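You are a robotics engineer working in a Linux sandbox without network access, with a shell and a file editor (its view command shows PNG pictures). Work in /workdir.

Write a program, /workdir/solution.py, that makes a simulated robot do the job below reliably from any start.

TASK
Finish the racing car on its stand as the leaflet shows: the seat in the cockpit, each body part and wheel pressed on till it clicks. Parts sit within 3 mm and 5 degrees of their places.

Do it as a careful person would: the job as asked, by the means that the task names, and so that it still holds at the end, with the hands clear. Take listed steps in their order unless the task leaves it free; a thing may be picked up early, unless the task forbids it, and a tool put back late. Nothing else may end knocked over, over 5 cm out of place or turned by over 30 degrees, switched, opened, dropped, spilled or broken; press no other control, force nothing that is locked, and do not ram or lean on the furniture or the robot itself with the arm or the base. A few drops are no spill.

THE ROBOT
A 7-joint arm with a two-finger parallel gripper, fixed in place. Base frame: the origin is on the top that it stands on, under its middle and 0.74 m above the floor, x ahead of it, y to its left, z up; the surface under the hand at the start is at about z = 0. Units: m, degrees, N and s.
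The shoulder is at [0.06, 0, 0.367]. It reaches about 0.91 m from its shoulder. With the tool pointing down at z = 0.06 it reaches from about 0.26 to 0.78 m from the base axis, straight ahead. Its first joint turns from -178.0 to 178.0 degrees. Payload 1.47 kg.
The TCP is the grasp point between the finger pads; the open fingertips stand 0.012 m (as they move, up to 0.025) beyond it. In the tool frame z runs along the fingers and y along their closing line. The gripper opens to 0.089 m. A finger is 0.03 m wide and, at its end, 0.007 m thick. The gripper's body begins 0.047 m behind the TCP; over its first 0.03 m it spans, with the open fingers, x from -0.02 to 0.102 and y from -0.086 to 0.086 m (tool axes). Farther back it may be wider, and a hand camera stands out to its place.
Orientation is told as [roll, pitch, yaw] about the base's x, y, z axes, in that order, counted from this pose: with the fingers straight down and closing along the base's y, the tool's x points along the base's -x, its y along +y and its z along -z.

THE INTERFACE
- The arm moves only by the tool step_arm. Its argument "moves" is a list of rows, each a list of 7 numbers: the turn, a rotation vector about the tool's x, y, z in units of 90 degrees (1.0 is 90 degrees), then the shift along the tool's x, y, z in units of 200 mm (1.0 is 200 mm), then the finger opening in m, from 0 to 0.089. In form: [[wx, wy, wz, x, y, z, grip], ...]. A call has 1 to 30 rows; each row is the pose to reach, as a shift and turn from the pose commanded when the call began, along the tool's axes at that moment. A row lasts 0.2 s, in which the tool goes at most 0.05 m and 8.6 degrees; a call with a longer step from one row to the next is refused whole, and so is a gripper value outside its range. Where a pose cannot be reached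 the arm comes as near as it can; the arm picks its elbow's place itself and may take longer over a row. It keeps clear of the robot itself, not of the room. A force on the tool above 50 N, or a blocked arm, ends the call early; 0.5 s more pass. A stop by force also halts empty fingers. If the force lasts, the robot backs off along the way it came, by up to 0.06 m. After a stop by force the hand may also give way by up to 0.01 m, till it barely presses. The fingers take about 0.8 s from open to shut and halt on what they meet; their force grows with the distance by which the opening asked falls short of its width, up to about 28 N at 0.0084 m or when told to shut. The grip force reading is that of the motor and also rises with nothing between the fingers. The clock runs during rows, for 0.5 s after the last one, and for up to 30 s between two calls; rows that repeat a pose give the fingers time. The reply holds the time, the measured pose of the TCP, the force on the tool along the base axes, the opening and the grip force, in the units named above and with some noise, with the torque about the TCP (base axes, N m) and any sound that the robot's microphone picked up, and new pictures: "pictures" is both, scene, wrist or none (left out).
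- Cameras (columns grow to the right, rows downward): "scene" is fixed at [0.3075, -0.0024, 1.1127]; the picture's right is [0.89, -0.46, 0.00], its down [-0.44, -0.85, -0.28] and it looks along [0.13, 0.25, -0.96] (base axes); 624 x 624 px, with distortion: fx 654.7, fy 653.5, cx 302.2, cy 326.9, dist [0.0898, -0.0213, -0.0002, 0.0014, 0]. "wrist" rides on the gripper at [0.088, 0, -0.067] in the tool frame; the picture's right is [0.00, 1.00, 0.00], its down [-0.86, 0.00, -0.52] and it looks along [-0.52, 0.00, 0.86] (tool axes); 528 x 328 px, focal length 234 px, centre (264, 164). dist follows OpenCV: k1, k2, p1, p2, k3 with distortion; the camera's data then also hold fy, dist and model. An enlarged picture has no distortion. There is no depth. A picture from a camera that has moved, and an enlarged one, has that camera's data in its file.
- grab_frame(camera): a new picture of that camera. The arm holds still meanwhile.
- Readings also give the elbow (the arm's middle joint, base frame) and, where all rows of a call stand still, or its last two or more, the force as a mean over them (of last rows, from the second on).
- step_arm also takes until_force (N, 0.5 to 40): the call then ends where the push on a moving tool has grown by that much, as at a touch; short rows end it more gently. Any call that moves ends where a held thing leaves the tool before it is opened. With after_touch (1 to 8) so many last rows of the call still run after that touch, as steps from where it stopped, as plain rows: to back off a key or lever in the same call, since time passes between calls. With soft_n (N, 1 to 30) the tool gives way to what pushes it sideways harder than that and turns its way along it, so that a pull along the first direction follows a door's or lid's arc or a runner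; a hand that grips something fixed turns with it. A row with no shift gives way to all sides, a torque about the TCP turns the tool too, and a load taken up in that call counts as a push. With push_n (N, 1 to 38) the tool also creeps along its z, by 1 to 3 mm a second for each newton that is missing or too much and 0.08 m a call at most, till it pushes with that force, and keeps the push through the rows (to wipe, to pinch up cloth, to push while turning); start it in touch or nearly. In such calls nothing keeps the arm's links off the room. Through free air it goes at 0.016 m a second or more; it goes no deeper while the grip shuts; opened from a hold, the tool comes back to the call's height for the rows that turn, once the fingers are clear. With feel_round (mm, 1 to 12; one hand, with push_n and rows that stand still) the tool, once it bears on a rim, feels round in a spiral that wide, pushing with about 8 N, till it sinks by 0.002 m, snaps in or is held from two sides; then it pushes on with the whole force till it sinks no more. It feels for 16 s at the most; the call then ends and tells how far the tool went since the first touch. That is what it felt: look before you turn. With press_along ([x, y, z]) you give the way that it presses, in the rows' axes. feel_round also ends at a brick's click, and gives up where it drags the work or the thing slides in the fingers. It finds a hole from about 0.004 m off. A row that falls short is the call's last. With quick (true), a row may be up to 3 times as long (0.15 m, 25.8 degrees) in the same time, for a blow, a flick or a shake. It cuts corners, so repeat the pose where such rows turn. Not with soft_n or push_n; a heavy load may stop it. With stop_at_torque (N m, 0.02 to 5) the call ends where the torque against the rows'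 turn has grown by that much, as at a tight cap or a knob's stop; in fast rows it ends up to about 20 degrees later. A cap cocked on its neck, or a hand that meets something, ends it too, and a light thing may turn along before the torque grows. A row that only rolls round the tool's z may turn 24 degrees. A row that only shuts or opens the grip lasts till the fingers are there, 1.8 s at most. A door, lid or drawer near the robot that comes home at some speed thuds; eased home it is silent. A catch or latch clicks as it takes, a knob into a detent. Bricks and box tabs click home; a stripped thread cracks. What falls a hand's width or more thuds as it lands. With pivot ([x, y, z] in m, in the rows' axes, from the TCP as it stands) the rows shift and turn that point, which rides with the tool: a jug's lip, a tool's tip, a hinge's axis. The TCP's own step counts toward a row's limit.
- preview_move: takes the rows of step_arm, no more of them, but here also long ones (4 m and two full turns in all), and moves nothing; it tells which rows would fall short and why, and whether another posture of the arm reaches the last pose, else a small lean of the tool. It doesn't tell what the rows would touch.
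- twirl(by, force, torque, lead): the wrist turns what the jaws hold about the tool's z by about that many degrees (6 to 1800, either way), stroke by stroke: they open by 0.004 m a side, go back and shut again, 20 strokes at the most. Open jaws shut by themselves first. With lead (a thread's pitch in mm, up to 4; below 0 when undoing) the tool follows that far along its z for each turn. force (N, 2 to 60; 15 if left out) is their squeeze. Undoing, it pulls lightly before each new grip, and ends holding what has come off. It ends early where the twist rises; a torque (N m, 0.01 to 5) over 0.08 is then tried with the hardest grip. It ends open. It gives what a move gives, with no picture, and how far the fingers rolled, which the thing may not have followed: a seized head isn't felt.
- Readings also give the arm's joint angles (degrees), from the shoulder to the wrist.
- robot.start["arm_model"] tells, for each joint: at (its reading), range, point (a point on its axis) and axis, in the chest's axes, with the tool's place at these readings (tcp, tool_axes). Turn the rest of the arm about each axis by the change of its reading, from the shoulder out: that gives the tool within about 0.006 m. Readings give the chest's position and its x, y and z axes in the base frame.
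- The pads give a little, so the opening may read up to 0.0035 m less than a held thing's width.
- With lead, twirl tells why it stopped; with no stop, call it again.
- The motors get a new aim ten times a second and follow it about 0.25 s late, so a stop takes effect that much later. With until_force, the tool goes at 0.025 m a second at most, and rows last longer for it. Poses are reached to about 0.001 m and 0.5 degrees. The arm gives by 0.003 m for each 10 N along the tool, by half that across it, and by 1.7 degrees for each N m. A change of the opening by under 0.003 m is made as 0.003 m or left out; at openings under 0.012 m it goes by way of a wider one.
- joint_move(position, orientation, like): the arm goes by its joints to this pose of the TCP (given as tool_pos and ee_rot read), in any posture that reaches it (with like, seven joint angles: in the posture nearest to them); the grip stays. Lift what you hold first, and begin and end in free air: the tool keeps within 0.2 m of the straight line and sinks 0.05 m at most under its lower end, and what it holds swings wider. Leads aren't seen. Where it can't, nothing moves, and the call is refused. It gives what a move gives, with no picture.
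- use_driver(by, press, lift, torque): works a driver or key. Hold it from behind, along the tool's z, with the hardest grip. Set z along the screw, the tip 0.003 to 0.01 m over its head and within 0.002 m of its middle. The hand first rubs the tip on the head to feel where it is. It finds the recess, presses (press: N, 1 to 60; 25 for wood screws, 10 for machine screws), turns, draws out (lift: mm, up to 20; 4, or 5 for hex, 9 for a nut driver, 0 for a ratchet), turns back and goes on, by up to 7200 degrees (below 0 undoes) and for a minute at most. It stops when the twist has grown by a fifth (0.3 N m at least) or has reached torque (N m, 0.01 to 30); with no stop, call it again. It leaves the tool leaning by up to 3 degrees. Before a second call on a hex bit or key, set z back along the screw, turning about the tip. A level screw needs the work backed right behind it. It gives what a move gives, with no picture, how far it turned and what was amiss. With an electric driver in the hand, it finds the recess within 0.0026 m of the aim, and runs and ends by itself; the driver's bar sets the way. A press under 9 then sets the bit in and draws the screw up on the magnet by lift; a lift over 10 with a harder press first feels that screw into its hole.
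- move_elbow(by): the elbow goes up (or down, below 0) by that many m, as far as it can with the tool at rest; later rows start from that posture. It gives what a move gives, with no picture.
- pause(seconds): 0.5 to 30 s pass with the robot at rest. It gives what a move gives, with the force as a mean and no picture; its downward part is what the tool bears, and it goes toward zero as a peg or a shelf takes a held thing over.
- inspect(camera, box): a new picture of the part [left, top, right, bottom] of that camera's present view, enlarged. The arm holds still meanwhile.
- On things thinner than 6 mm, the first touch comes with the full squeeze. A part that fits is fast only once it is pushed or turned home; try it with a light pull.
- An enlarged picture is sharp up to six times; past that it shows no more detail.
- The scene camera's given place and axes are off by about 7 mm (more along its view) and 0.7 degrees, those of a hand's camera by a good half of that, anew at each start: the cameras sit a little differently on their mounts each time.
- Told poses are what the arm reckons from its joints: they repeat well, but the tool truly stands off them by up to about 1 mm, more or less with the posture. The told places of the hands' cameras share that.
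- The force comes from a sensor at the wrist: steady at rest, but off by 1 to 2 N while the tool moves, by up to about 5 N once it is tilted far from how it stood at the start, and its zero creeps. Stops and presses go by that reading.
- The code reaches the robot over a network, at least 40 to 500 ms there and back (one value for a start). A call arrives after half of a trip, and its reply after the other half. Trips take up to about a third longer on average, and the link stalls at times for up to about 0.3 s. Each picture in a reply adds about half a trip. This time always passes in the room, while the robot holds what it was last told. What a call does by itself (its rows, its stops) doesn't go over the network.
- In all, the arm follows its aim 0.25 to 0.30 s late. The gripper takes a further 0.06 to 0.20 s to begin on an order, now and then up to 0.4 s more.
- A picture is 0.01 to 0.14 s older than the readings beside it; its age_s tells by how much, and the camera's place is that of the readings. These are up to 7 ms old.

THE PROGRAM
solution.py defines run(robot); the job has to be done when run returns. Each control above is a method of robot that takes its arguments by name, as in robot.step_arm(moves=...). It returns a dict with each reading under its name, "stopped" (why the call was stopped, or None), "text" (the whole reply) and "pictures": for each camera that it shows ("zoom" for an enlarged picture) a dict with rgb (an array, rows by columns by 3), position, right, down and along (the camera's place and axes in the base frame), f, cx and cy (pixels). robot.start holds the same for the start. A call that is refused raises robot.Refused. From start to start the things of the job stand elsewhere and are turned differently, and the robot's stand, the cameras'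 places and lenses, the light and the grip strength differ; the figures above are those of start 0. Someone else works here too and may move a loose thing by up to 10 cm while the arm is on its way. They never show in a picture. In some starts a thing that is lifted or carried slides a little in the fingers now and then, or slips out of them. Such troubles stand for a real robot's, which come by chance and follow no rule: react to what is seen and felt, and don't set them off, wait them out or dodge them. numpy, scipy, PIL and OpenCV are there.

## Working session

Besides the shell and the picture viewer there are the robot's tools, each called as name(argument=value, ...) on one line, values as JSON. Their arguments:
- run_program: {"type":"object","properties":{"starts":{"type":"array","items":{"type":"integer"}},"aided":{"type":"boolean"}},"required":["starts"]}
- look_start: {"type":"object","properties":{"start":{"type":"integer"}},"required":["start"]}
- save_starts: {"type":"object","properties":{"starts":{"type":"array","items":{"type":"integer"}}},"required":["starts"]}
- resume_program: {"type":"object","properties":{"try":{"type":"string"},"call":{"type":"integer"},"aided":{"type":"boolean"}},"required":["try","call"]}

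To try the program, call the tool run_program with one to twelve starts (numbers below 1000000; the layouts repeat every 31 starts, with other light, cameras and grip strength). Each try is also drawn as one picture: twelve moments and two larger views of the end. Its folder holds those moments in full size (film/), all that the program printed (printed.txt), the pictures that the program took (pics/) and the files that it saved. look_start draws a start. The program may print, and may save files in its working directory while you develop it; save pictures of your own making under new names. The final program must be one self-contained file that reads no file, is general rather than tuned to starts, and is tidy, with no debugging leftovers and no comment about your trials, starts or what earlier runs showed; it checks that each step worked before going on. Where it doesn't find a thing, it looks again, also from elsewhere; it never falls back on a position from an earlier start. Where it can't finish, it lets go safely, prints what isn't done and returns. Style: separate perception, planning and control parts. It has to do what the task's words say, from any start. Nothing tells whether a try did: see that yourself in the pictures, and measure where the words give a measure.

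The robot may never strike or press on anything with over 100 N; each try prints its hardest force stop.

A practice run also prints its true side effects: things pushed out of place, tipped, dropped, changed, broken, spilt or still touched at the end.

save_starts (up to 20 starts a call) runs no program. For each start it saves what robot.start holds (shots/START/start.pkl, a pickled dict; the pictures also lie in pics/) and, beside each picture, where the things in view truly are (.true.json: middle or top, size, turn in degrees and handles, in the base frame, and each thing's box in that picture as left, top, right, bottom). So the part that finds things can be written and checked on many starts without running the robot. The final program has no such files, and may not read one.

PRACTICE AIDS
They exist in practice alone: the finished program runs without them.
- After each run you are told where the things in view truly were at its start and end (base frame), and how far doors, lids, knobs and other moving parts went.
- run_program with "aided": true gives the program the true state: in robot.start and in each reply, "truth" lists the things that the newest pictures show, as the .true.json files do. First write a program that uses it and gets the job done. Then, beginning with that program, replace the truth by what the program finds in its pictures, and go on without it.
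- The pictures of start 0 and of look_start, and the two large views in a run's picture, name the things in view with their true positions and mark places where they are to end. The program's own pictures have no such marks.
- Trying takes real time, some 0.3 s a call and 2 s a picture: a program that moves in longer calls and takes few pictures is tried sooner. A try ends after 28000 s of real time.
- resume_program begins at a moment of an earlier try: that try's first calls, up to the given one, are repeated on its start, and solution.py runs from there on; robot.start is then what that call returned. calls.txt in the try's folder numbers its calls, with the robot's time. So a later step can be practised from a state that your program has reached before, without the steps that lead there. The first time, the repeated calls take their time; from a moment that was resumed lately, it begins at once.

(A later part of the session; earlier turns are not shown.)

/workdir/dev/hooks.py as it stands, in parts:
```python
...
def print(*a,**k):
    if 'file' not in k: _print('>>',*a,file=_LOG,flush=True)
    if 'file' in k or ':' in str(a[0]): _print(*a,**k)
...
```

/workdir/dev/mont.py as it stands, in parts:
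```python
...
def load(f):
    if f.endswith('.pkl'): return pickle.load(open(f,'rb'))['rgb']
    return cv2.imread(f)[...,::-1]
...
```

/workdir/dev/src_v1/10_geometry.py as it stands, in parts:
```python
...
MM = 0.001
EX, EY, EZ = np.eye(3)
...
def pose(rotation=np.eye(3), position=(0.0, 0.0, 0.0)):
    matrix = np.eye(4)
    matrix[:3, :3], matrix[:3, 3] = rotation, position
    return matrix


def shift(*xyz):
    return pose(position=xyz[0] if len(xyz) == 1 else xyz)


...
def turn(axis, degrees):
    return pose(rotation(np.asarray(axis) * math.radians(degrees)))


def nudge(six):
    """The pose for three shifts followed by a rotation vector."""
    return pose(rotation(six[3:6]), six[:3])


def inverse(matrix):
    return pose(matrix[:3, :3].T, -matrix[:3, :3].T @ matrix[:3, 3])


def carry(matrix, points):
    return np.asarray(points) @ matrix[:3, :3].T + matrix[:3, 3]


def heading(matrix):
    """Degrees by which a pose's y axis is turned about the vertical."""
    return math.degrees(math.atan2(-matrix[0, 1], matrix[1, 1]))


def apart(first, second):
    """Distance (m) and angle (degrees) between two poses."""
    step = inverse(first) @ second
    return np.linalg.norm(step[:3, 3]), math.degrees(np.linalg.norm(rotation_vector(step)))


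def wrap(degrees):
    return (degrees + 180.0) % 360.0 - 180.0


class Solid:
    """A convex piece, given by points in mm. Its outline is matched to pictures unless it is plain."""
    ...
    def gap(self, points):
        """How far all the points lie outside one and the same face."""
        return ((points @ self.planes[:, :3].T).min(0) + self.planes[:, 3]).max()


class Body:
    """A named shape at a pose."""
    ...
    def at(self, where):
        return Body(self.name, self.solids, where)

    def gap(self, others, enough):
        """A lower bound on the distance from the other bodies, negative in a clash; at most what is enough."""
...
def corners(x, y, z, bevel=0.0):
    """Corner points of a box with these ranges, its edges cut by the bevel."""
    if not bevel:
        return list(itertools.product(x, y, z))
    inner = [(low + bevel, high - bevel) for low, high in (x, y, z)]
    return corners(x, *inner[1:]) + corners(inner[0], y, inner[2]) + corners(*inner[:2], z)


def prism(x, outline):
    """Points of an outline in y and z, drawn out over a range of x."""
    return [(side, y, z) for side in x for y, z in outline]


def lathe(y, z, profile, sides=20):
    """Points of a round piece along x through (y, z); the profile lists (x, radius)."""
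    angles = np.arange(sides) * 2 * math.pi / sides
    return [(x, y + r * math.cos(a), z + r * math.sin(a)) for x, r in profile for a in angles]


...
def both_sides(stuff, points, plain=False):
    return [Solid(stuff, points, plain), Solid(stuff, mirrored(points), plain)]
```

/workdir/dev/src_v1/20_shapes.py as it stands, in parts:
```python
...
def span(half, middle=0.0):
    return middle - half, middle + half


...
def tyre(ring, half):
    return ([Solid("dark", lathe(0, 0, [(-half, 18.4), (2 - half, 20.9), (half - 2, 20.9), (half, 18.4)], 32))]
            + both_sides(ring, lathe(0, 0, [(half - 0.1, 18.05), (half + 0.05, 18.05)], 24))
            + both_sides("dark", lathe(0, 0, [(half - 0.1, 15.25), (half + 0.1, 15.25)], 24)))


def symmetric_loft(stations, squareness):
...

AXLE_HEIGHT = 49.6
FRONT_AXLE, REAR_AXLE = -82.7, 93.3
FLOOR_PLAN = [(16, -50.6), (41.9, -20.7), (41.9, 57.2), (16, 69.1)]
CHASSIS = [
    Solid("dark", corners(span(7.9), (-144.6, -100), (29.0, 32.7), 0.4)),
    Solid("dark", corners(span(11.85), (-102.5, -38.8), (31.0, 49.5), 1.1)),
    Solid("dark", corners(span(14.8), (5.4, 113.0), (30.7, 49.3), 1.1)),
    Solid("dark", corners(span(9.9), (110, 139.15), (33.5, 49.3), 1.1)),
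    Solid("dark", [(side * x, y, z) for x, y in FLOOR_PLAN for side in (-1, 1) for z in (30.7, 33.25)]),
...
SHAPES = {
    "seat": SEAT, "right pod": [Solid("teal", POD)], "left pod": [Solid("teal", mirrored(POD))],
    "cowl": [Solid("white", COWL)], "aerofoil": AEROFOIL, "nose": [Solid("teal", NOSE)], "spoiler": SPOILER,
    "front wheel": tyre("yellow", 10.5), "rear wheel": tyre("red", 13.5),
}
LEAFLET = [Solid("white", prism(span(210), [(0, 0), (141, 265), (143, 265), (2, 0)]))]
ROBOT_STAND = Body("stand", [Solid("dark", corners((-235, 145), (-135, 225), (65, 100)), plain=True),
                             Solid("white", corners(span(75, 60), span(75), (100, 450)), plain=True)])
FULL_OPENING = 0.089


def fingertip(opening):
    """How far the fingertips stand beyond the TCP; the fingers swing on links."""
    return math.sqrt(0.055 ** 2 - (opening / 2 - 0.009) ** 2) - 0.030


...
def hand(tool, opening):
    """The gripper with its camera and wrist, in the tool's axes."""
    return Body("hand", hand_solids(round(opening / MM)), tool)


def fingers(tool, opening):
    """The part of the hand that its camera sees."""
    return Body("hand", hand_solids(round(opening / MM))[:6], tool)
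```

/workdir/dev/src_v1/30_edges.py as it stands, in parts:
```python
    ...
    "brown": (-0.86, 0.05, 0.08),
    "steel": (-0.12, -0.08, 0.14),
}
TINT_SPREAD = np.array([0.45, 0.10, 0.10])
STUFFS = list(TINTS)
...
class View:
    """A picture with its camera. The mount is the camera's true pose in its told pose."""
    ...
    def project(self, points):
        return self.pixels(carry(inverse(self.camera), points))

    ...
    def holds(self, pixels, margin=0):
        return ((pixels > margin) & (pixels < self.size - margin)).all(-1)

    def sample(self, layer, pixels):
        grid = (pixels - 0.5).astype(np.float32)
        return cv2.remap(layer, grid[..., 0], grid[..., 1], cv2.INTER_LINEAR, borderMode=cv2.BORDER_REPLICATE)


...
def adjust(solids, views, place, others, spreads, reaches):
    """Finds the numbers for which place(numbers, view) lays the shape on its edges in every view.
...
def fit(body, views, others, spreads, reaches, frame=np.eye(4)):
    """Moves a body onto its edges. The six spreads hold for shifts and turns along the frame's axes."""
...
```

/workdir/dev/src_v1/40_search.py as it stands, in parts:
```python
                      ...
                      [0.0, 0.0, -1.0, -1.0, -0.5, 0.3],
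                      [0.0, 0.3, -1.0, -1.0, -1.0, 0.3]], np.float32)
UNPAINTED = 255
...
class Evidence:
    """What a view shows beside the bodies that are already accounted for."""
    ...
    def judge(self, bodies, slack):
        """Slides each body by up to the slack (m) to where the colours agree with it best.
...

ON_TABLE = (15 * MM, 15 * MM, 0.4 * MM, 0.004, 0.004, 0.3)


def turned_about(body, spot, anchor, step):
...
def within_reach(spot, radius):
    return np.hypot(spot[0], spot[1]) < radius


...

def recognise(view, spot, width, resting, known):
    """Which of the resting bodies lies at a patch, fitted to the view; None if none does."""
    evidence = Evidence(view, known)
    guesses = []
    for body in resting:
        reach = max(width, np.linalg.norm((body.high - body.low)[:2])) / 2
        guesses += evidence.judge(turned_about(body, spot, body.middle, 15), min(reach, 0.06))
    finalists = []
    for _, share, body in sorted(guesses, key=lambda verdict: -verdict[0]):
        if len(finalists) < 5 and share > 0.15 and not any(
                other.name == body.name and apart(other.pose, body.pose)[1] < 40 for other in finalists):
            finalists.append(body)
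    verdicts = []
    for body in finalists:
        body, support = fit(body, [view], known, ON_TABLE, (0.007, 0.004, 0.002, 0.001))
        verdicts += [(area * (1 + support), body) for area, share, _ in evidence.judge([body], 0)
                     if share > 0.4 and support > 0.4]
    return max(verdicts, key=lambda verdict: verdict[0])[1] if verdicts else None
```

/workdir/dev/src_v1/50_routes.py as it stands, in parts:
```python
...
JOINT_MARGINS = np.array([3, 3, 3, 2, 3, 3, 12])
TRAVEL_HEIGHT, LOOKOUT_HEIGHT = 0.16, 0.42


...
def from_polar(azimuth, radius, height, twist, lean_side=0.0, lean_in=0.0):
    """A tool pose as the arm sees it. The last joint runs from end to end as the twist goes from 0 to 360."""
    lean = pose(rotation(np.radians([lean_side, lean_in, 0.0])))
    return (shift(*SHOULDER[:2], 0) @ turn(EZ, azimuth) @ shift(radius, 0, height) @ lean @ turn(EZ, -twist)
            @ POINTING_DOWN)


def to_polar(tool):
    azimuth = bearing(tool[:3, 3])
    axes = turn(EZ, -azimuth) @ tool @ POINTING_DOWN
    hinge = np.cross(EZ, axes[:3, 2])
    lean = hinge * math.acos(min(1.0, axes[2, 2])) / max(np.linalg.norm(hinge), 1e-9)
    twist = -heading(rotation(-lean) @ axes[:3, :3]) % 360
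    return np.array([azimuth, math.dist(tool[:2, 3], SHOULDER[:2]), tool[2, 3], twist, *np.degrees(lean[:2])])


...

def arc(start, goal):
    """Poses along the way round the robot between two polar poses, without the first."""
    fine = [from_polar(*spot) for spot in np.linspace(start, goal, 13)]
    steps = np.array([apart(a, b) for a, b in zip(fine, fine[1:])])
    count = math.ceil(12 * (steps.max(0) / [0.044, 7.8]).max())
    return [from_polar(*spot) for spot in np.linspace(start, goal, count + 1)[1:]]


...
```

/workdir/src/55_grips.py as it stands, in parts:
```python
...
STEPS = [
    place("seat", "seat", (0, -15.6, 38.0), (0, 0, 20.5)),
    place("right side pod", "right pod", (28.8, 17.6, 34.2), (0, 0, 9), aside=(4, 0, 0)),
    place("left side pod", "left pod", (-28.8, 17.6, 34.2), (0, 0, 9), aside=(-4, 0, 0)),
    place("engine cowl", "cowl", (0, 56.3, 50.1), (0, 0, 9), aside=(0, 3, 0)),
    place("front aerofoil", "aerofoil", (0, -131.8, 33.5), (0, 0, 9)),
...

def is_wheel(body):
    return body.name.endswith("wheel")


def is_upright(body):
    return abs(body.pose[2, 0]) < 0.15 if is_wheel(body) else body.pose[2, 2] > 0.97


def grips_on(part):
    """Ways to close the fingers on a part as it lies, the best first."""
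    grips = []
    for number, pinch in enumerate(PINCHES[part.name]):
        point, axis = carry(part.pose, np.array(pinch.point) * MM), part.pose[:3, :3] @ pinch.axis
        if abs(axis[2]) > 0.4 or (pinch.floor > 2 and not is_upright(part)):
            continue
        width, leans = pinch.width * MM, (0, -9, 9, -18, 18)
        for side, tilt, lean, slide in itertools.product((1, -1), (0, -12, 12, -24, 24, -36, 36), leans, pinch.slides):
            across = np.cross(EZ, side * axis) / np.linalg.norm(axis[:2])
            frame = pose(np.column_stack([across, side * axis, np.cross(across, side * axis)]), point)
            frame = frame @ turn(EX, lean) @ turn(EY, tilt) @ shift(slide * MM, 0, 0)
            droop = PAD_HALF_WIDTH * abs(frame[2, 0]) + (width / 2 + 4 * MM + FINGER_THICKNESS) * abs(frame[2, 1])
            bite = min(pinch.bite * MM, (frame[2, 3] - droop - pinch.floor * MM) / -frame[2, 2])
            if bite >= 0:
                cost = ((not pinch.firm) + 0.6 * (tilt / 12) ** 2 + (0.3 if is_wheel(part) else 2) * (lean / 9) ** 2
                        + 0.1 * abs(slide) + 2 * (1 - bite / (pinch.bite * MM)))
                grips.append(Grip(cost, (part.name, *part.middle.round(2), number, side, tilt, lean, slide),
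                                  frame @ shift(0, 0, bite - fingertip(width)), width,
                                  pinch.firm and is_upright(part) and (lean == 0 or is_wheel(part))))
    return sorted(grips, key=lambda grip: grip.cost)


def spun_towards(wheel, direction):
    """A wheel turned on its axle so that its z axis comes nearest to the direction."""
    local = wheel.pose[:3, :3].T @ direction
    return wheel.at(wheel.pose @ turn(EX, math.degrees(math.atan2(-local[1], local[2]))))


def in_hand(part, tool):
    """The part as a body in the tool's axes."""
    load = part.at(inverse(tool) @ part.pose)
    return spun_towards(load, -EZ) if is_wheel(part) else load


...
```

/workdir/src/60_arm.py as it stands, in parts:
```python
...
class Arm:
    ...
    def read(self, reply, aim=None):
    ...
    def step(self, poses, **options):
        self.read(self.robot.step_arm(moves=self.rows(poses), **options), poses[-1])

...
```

View /workdir/v/a.png

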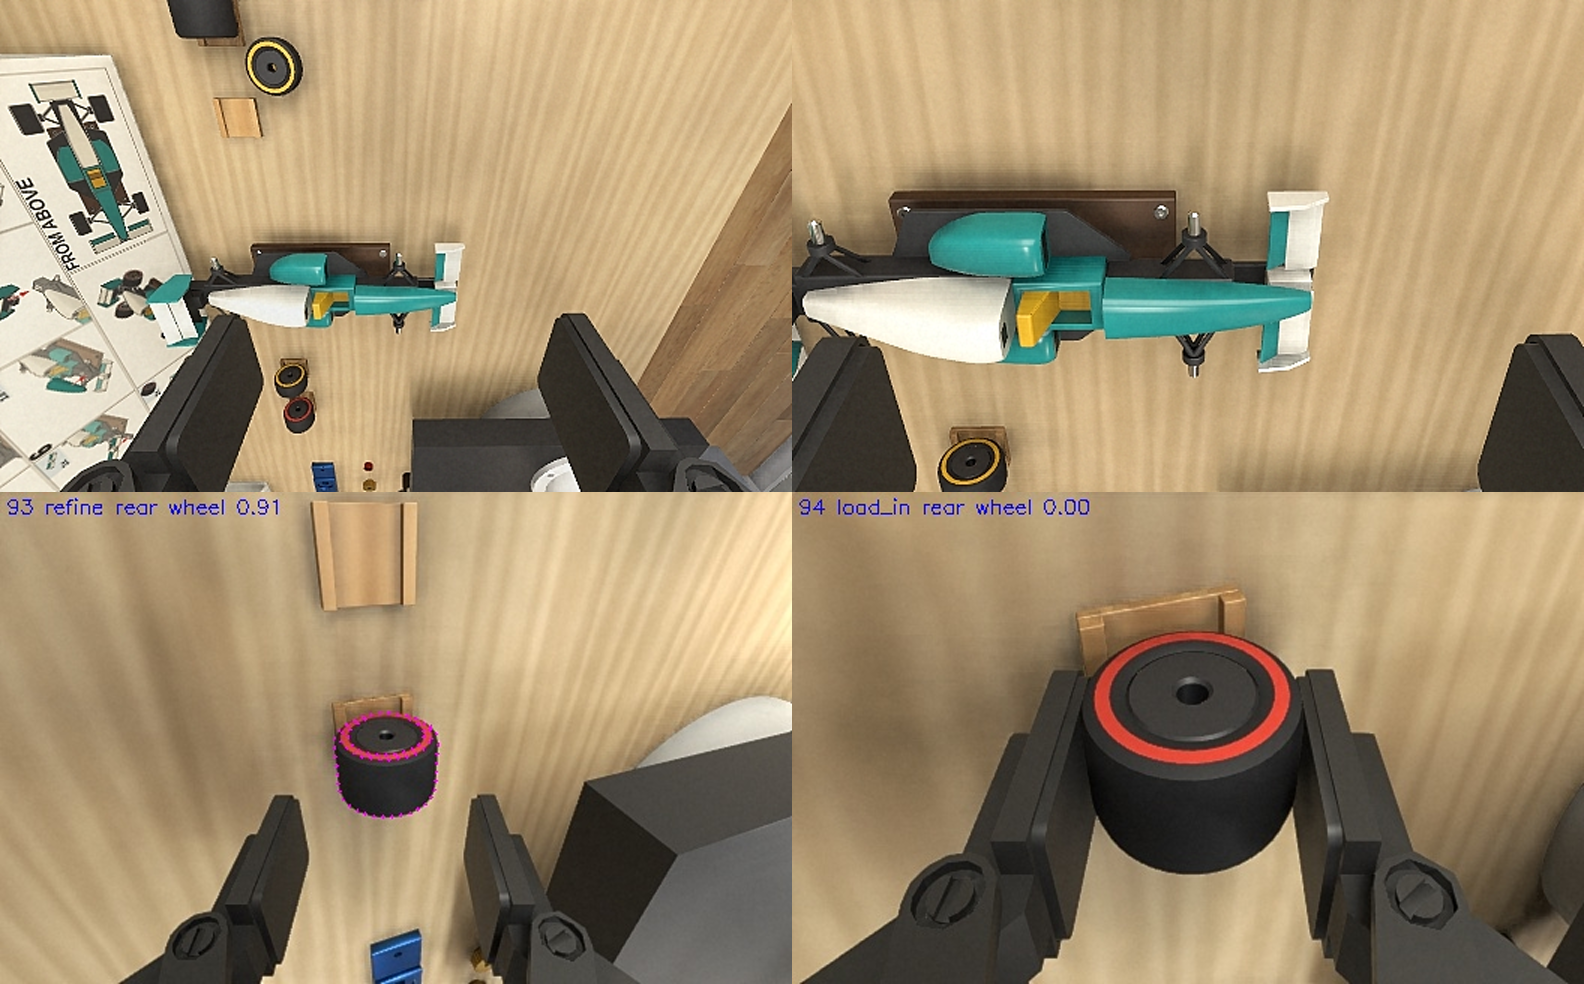

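```bash
cd /workdir && cp -r src dev/src_v2 && python3 - <<'E'
def edit(p,*pairs):
    s=open(p).read()
    for a,b in pairs:
        assert s.count(a)==1,(p,a,s.count(a))
        s=s.replace(a,b)
    open(p,'w').write(s)

edit('src/10_geometry.py',
('''def wrap(degrees):''','''def agree(first, second, distance, degrees):
    return bool(np.less(apart(first, second), (distance, degrees)).all())


def wrap(degrees):'''))

edit('src/20_shapes.py',
('''            + both_sides("dark", lathe(0, 0, [(half - 0.1, 15.25), (half + 0.1, 15.25)], 24)))
''','''            + both_sides("dark", lathe(0, 0, [(half - 0.1, 15.25), (half + 0.1, 15.25)], 24))
            + [Solid("gold", lathe(0, 0, [(half, HUB_RADIUS), (half + 0.15, HUB_RADIUS)], 16), plain=True)])
'''),
('AXLE_HEIGHT = 49.6\n','AXLE_HEIGHT, HUB_RADIUS = 49.6, 12.5\n'),
('''LEAFLET = [Solid("white", prism(span(210), [(0, 0), (141, 265), (143, 265), (2, 0)]))]
''','''CRADLE = [Solid("wood", corners(span(18), span(15), (0, 1.5))),
          Solid("wood", corners(span(18), (11, 15), (0, 5))), Solid("wood", corners(span(18), (-15, -11), (0, 5)))]
LEAFLET = [Solid("white", prism(span(216), [(-6, 0), (136, 268), (148, 268), (160, 0)]))]
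'''),
('''def fingertip(opening):''','''def is_wheel(body):
    return body.name.endswith("wheel")


def tipped(body):
    """Degrees by which a part is off standing upright; a wheel stands on its tread."""
    if is_wheel(body):
        return math.degrees(math.asin(min(1.0, abs(body.pose[2, 0]))))
    return math.degrees(math.acos(np.clip(body.pose[2, 2], -1.0, 1.0)))


def is_upright(body):
    return tipped(body) < 10


def spun_towards(wheel, direction):
    """A wheel turned on its axle so that its z axis comes nearest to the direction."""
    local = wheel.pose[:3, :3].T @ direction
    return wheel.at(wheel.pose @ turn(EX, math.degrees(math.atan2(-local[1], local[2]))))


def on_table(body):
    """The body moved so that it touches the table, with its middle over the origin."""
    return body.at(shift(*-body.middle[:2], -body.low[2]) @ body.pose)


@functools.cache
def balanced_points(name):
    """A part's outermost points, counted from its centre of mass."""
    points = np.concatenate([solid.points for solid in SHAPES[name]])
    wedges = np.concatenate([solid.points[ConvexHull(solid.points).simplices] for solid in SHAPES[name]])
    tips = np.concatenate([[solid.points.mean(0)] * len(ConvexHull(solid.points).simplices) for solid in SHAPES[name]])
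    volumes = np.abs(np.linalg.det(wedges - tips[:, None]))
    return points[ConvexHull(points).vertices] - volumes @ (wedges.sum(1) + tips) / 4 / volumes.sum()


@functools.cache
def resting(name):
    """The ways in which a part can lie on the table, the upright one first."""
    part, points = Body(name, SHAPES[name]), balanced_points(name)
    downs = [-EZ]
    faces = ConvexHull(points).equations
    for down in (EX, -EX) if is_wheel(part) else faces[np.argsort(-faces[:, 3]), :3]:
        ring = [down + 0.14 * np.cross(down, way) for way in itertools.product((-0.7, 0, 0.7), repeat=3)]
        heights = (points @ np.transpose(ring / np.linalg.norm(ring, axis=1, keepdims=True))).max(0)
        if (points @ down).max() < min(heights.min() + 1e-6, 27 * MM) and (np.array(downs) @ down).max() < 0.9:
            downs.append(down)
    return [on_table(part.at(turn_onto(down, -EZ))) for down in downs]


def fingertip(opening):'''))

edit('src/10_geometry.py',
('''def nudge(six):''','''def hinge_between(first, second):
    """Axis and degrees of the least turn that takes one unit vector to another."""
    axis = np.cross(first, second)
    if np.linalg.norm(axis) < 1e-6:
        axis = np.cross(first, EX if abs(first[0]) < 0.9 else EY)
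    return axis / np.linalg.norm(axis), math.degrees(math.acos(np.clip(first @ second, -1.0, 1.0)))


def turn_onto(first, second):
    return turn(*hinge_between(first, second))


def nudge(six):'''))

edit('src/30_edges.py',
('''    "steel": (-0.12, -0.08, 0.14),
''','''    "steel": (-0.12, -0.08, 0.14),
    "gold": (-0.70, 0.25, -0.45),
'''))
edit('src/40_search.py',
('''                      [0.0, 0.3, -1.0, -1.0, -1.0, 0.3]], np.float32)''','''                      [0.0, 0.3, -1.0, -1.0, -1.0, 0.3],
                      [0.3, 0.0, -1.0, 1.0, 0.6, 0.4]], np.float32)'''),
('''ON_TABLE = (15 * MM, 15 * MM, 0.4 * MM, 0.004, 0.004, 0.3)

''','''def leeway(body):
    """How far a part on the table may be from a first guess: three shifts and three turns."""
    if not is_upright(body):
        return 15 * MM, 15 * MM, 1 * MM, 0.06, 0.06, 0.3
    return 15 * MM, 15 * MM, (1.2 if is_wheel(body) else 0.4) * MM, 0.004, 0.004, 0.3

'''),
('''def recognise(view, spot, width, resting, known):
    """Which of the resting bodies lies at a patch, fitted to the view; None if none does."""''',
'''def facing_right(wheel, view):
    """The wheel, turned about if the view shows that its gold hub is on the other side."""
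    eye = carry(inverse(wheel.pose), view.camera[:3, 3])
    hub = wheel.solids[-1].points * [np.sign(eye[0]), 1, 1]
    pixels = view.project(carry(wheel.pose, [hub * [1, k, k] for k in np.linspace(0.3, 0.9, 7)]))
    if abs(eye[0] - hub[0, 0]) < 0.25 * np.linalg.norm(eye) or not view.holds(pixels).all():
        return wheel
    _, redness, blueness = np.moveaxis(view.sample(view.tints, pixels), -1, 0)
    golden = (redness - blueness > 0.2).mean() > 0.25
    return wheel if golden == (eye[0] > 0) else wheel.at(wheel.pose @ turn(EZ, 180))


def recognise(view, spot, width, candidates, known):
    """Which of the candidate bodies lies at a patch, fitted to the view; None if none does."""'''),
('    for body in resting:\n','    for body in candidates:\n'),
('''        if len(finalists) < 5 and share''','''        if len(finalists) < 7 and share'''),
('fit(body, [view], known, ON_TABLE, (0.007','fit(body, [view], known, leeway(body), (0.007'),
('''    return max(verdicts, key=lambda verdict: verdict[0])[1] if verdicts else None''',
'''    if not verdicts:
        return None
    best = max(verdicts, key=lambda verdict: verdict[0])[1]
    return facing_right(best, view) if is_wheel(best) else best'''))

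s=open('src/50_routes.py').read()
s=s[:s.index('def arc(start, goal)')]+'''def arc(start, goal, stride):
    """Poses along the way round the robot between two polar poses, without the first."""
    fine = [from_polar(*spot) for spot in np.linspace(start, goal, 13)]
    steps = np.array([apart(a, b) for a, b in zip(fine, fine[1:])])
    count = math.ceil(12 * (steps.max(0) / [stride, 7.8]).max())
    return [from_polar(*spot) for spot in np.linspace(start, goal, count + 1)[1:]]


def room(poses, opening, load, obstacles, enough):
    """The least gap that the hand and its load (a body in the tool's axes) keep along the poses."""
    for tool in poses:
        enough = hand(tool, opening).gap(obstacles, enough)
        if load is not None:
            enough = load.at(tool @ load.pose).gap(obstacles, enough)
        if enough < 0:
            break
    return enough


def over_table(tool, opening):
    """Whether the hand stays off the table: the fingertips by a hair, the rest by more."""
    lows = hand(tool, opening).lows[:, 2]
    return lows.min() > 0.5 * MM and np.delete(lows, FINGER_ENDS).min() > 6 * MM


def carrying_height(load, tools):
    """The least height for the TCP on the way with a load.

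    Parts pass over whatever may lie loose on the table. Wheels come last, when the table is bare, and go at the
    height of their axles, for the farther one falls the faster it rolls off."""
    hang = max(tool[2, 3] - load.at(tool @ load.pose).low[2] for tool in tools)
    return hang + (WHEEL_LIFT if is_wheel(load) else OVER_PARTS)


def route(start, goal, opening, load, obstacles):
    """Poses from one polar pose up, round the robot and down to another, as low as leaves room; None if none does."""
    def raised(spot, height, nearest=0.0, farthest=1.0):
        return np.r_[spot[0], np.clip(spot[1], nearest, farthest), max(spot[2], height), spot[3:]]

    heights, stride = [TRAVEL_HEIGHT, 0.22, 0.28, 0.36], 0.044
    if load is not None:
        lowest = carrying_height(load, [from_polar(*start), from_polar(*goal)])
        heights = [*np.arange(lowest, TRAVEL_HEIGHT, 0.02), *np.maximum(heights, lowest)]
        stride = 0.012 if is_wheel(load) else 0.02
    near = np.abs(start - goal)[[0, 3]].max() < 25
    for margin, height in itertools.product((0.012, 0.004), heights):
        first, last = (raised(spot, min(height, max(TRAVEL_HEIGHT, heights[0]))) for spot in (start, goal))
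        ways = [[first, last]] if near else []
        ways += [[first, raised(start, height, 0.3, farthest), raised(goal, height, 0.3, farthest), last]
                 for farthest in (0.66, 0.5, 0.42, 0.34) if height < 0.3 or farthest < 0.45]
        for way in ways:
            middle = [tool for a, b in zip(way, way[1:]) for tool in arc(a, b, stride)]
            if room([from_polar(*first)] + middle, opening, load, obstacles, margin) >= margin:
                return arc(start, first, stride) + middle + arc(last, goal, stride)
    return None
'''
s=s.replace('TRAVEL_HEIGHT, LOOKOUT_HEIGHT = 0.16, 0.42','TRAVEL_HEIGHT, LOOKOUT_HEIGHT = 0.16, 0.42\nOVER_PARTS, WHEEL_LIFT = 0.06, (AXLE_HEIGHT - 21) * MM')
s=s.replace('''    hinge = np.cross(EZ, axes[:3, 2])
    lean = hinge * math.acos(min(1.0, axes[2, 2])) / max(np.linalg.norm(hinge), 1e-9)
''','''    hinge, degrees = hinge_between(EZ, axes[:3, 2])
    lean = hinge * math.radians(degrees)
''')
open('src/50_routes.py','w').write(s)
edit('src/20_shapes.py',('FULL_OPENING = 0.089\n','FULL_OPENING = 0.089\nFINGER_ENDS = [0, 1, 3, 4]\n'))
E
cat > src/45_lookout.py <<'E'


# ======================================================================
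# Perception: the hand's camera and what is known of the bench
# ======================================================================

ANY_STUFF = ["white", "teal", "yellow", "red", "dark"]
CAR_LEEWAY = [0.6 * MM] * 3 + [0.002] * 3


class Lookout:
    """Takes the pictures, and keeps track of the car, the leaflet and the loose parts."""

    def __init__(self, robot, arm):
        self.robot, self.arm = robot, arm
        self.first = View(robot.start["pictures"]["wrist"])
        self.camera = inverse(arm.tool) @ self.first.told
        self.mount = np.eye(4)
        self.car = self.leaflet = None
        self.loose, self.cradles = [], []
        self.unplaced = [step.part for step in STEPS]
        self.may_be_tipped = set()

    def look(self):
        return View(self.robot.grab_frame(camera="wrist")["pictures"]["wrist"], self.mount)

    def close_up(self, points, border):
        """An enlarged view that takes in the points with a border (m) round them."""
        seen = carry(inverse(self.arm.tool @ self.camera @ self.mount), points)
        pixels, size = self.first.pixels(seen).clip(0, self.first.size), self.first.size
        wanted = np.ptp(pixels, axis=0) + 2 * border * self.first.f / max(seen[:, 2].mean(), 0.05)
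        half = size / 2 * np.clip((wanted / size).max(), 1 / 6, 1)
        middle = ((pixels.min(0) + pixels.max(0)) / 2).clip(half, size - half)
        box = np.r_[middle - half, middle + half].round().astype(int).tolist()
        return View(self.robot.inspect(camera="wrist", box=box)["pictures"]["zoom"], self.mount)

    def view_of(self, body):
        return self.close_up(np.concatenate(body.points), 0.025)

    def tool_in(self, view):
        return view.told @ inverse(self.camera)

    def fingers_in(self, view):
        return fingers(self.tool_in(view), self.arm.opening)

    def around(self, but=None):
        return [body for body in [ROBOT_STAND, self.leaflet] + self.loose if body is not None and body is not but]

    def obstacles(self, but=None):
        """Everything beside the car that the hand has to keep off."""
        return self.around(but) + self.cradles

    def known(self, view, but=None):
        """Everything that a view is expected to show."""
        return [self.car, self.fingers_in(view)] + self.around(but)

    def calibrate(self, views):
        """Finds the camera's true place on the hand and the car's on the table, from views of the bare chassis."""
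        level = shift(*self.car.pose[:2, 3], 0) @ turn(EZ, heading(self.car.pose))
        hands = {view: self.fingers_in(view) for view in views}
        numbers, support, _ = adjust(
            CHASSIS, views, lambda numbers, view: inverse(view.told @ nudge(numbers[:6])) @ level @ nudge(numbers[6:]),
            lambda numbers, view: [(hands[view].solids, inverse(view.told @ nudge(numbers[:6])) @ hands[view].pose)],
            [0.005, 0.005, 0.008, 0.007, 0.007, 0.007, 0.01, 0.01, 0.3 * MM, 0.001, 0.001, 0.02],
            (0.016, 0.012, 0.008, 0.005, 0.003, 0.0015, 0.001))
        if support > 0.55:
            self.mount, self.car = nudge(numbers[:6]), self.car.at(level @ nudge(numbers[6:]))
            for view in views:
                view.camera = view.told @ self.mount
        return support > 0.55

    # ---- the loose parts

    def missing(self):
        names = list(self.unplaced)
        for body in self.loose:
            names.remove(body.name)
        return names

    def take_stock(self, view, near=None, but=None):
        """Forgets the parts that are gone from their spots, and looks closely at anything new while some are missing."""
        for body in list(self.loose):
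            if body is not but and self.is_gone(body, view):
                self.loose.remove(body)
        near = self.car.middle if near is None else near
        patches = Evidence(view, self.known(view)).patches(ANY_STUFF, 0.015, 150, 12000)
        for spot, width in sorted(patches, key=lambda patch: math.dist(patch[0], near)):
            if self.missing() and self.may_hold_part(spot) and width < 0.25:
                self.examine(spot, width)

    def is_gone(self, body, view):
        pixels = view.project(np.concatenate(body.points))
        if not view.holds(pixels).all():
            return False
        evidence = Evidence(view, self.known(view, but=body))
        in_sight = evidence.open[pixels[:, 1].astype(int), pixels[:, 0].astype(int)].mean() > 0.6
        return in_sight and all(share < 0.1 for _, share, _ in evidence.judge([body], 3 * MM))

    def may_hold_part(self, spot):
        across, along, _ = carry(inverse(self.car.pose), spot)
        return abs(across) < 0.5 and -0.5 < along < 0.36 and within_reach(spot, 0.92)

    def examine(self, spot, width):
        """Takes a close-up of a patch and notes the parts that it is made of."""
        half = max(width / 2, 0.03)
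        close = self.close_up(spot + half * np.array([EX, -EX, EY, -EY]), 0.02)
        for _ in range(3):
            left = [(patch, size) for patch, size in Evidence(close, self.known(close)).patches(ANY_STUFF, 0.015, 120, 12000)
                    if math.dist(patch, spot) < half]
            if not left or not self.missing():
                return
            candidates = [body for name in sorted(set(self.missing()))
                          for body in resting(name)[:None if name in self.may_be_tipped else 1]]
            body = recognise(close, *max(left, key=lambda patch: patch[1]), candidates, self.known(close))
            if body is None or body.gap([self.car] + self.around(), 0) < -3 * MM:
                return
            self.loose.append(body)

    def note_cradles(self):
        """Marks the cradles that the wheels stand in."""
        self.cradles = [Body("cradle", CRADLE, shift(*body.middle[:2], 0) @ turn(EZ, heading(body.pose)))
                        for body in self.loose if is_wheel(body)]

    def refine(self, part):
        """The loose part as a close-up from near by shows it, or None where it isn't there."""
        view = self.view_of(part)
        known = self.known(view, but=part)
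        body, support = fit(part, [view], known, leeway(part), (0.005, 0.003, 0.0015, 0.001))
        share = max([share for _, share, _ in Evidence(view, known).judge([body], 0)], default=0.0)
        self.loose.remove(part)
        if support < 0.4 or support + share / 2 < 0.62:
            return None
        self.loose.append(facing_right(body, view) if is_wheel(body) else body)
        return self.loose[-1]

    # ---- parts in the hand and on the car

    def load_in(self, view, load, spreads, reaches):
        """A part in the fingers fitted to a view, in the tool's axes, with the share of its outline that shows."""
        tool = self.tool_in(view)
        body, support = fit(load.at(tool @ load.pose), [view], self.known(view), spreads, reaches, tool)
        return in_hand(body, tool), support

    def car_seen_in(self, view, part):
        """The car as it appears from where the arm stands now, with a part before it."""
        car, support = fit(self.car, [view], [self.fingers_in(view), part] + self.around(), CAR_LEEWAY, (0.002, 0.001, 0.001))
        return car if support > 0.4 else self.car

    def part_on_car(self, where):
        """The part as it is seen at its place, and whether it sits as it should; None where it isn't seen there."""
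        expected = Body(where.part, SHAPES[where.part], self.car.pose @ where.pose)
        view = self.view_of(expected)
        car = self.car_seen_in(view, expected)
        expected = expected.at(car.pose @ where.pose)
        spreads = [2 * MM, 0.7 * MM, 0.7 * MM] if is_wheel(expected) else [0.7 * MM, 0.7 * MM, 2 * MM]
        body, support = fit(expected, [view], [self.fingers_in(view), car] + self.around(), spreads + [0.03] * 3,
                            (0.005, 0.003, 0.0015, 0.001), car.pose)
        body = spun_towards(body, EZ) if is_wheel(body) else body
        return (body, agree(expected.pose, body.pose, 3 * MM, 5)) if support > 0.45 else (None, False)

    def note_mounted(self, where):
        added = [Solid(solid.stuff, carry(where.pose, solid.points) / MM, solid.plain) for solid in SHAPES[where.part]]
        self.car = Body("car", self.car.solids + added, self.car.pose)
        self.unplaced.remove(where.part)
E
cd dev && python3 - <<'E'
from lib import *
for n in SHAPES:
    P=balanced_points(n)
    print(n,len(P),[( (-b.pose[2,:3]).round(2).tolist(), round(float((P@-b.pose[2,:3]).max()*1000),1)) for b in resting(n)])
E
```

```text
seat 28 [([-0.0, -0.0, -1.0], 12.7), ([1.0, -0.0, -0.0], 9.9), ([-1.0, -0.0, -0.0], 9.9), ([-0.0, 1.0, -0.0], 10.7), ([-0.0, -0.74, 0.68], 12.3)]
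right pod 130 [([-0.0, -0.0, -1.0], 9.9), ([-1.0, 0.0, 0.05], 11.9), ([-0.01, 0.08, 1.0], 12.3), ([1.0, 0.01, 0.05], 13.3), ([-0.0, -1.0, -0.0], 24.3)]
left pod 130 [([-0.0, -0.0, -1.0], 9.9), ([1.0, 0.0, 0.05], 11.9), ([0.01, 0.08, 1.0], 12.3), ([-1.0, 0.01, 0.05], 13.3), ([-0.0, -1.0, -0.0], 24.3)]
cowl 124 [([-0.0, -0.0, -1.0], 13.4), ([1.0, 0.01, 0.05], 14.4), ([-1.0, 0.01, 0.05], 14.4), ([-0.01, 0.34, 0.94], 15.8), ([0.5, 0.31, 0.81], 17.2), ([-0.5, 0.31, 0.81], 17.2)]
aerofoil 14 [([-0.0, -0.0, -1.0], 5.6), ([-0.0, -0.08, 1.0], 8.1), ([-0.0, 1.0, -0.01], 13.2)]
nose 119 [([-0.0, -0.0, -1.0], 7.5), ([-0.01, -0.07, 1.0], 9.0), ([1.0, -0.06, 0.06], 11.6), ([-1.0, -0.06, 0.06], 11.6)]
spoiler 16 [([-0.0, -0.0, -1.0], 14.6), ([-0.0, 0.98, -0.21], 12.5), ([-0.0, -1.0, -0.05], 12.7), ([-0.0, -0.07, 1.0], 25.0)]
front wheel 232 [([-0.0, -0.0, -1.0], 20.9), ([1.0, -0.0, -0.0], 10.6), ([-1.0, -0.0, -0.0], 10.6)]
rear wheel 232 [([-0.0, -0.0, -1.0], 20.9), ([1.0, -0.0, -0.0], 13.6), ([-1.0, -0.0, -0.0], 13.6)]
```

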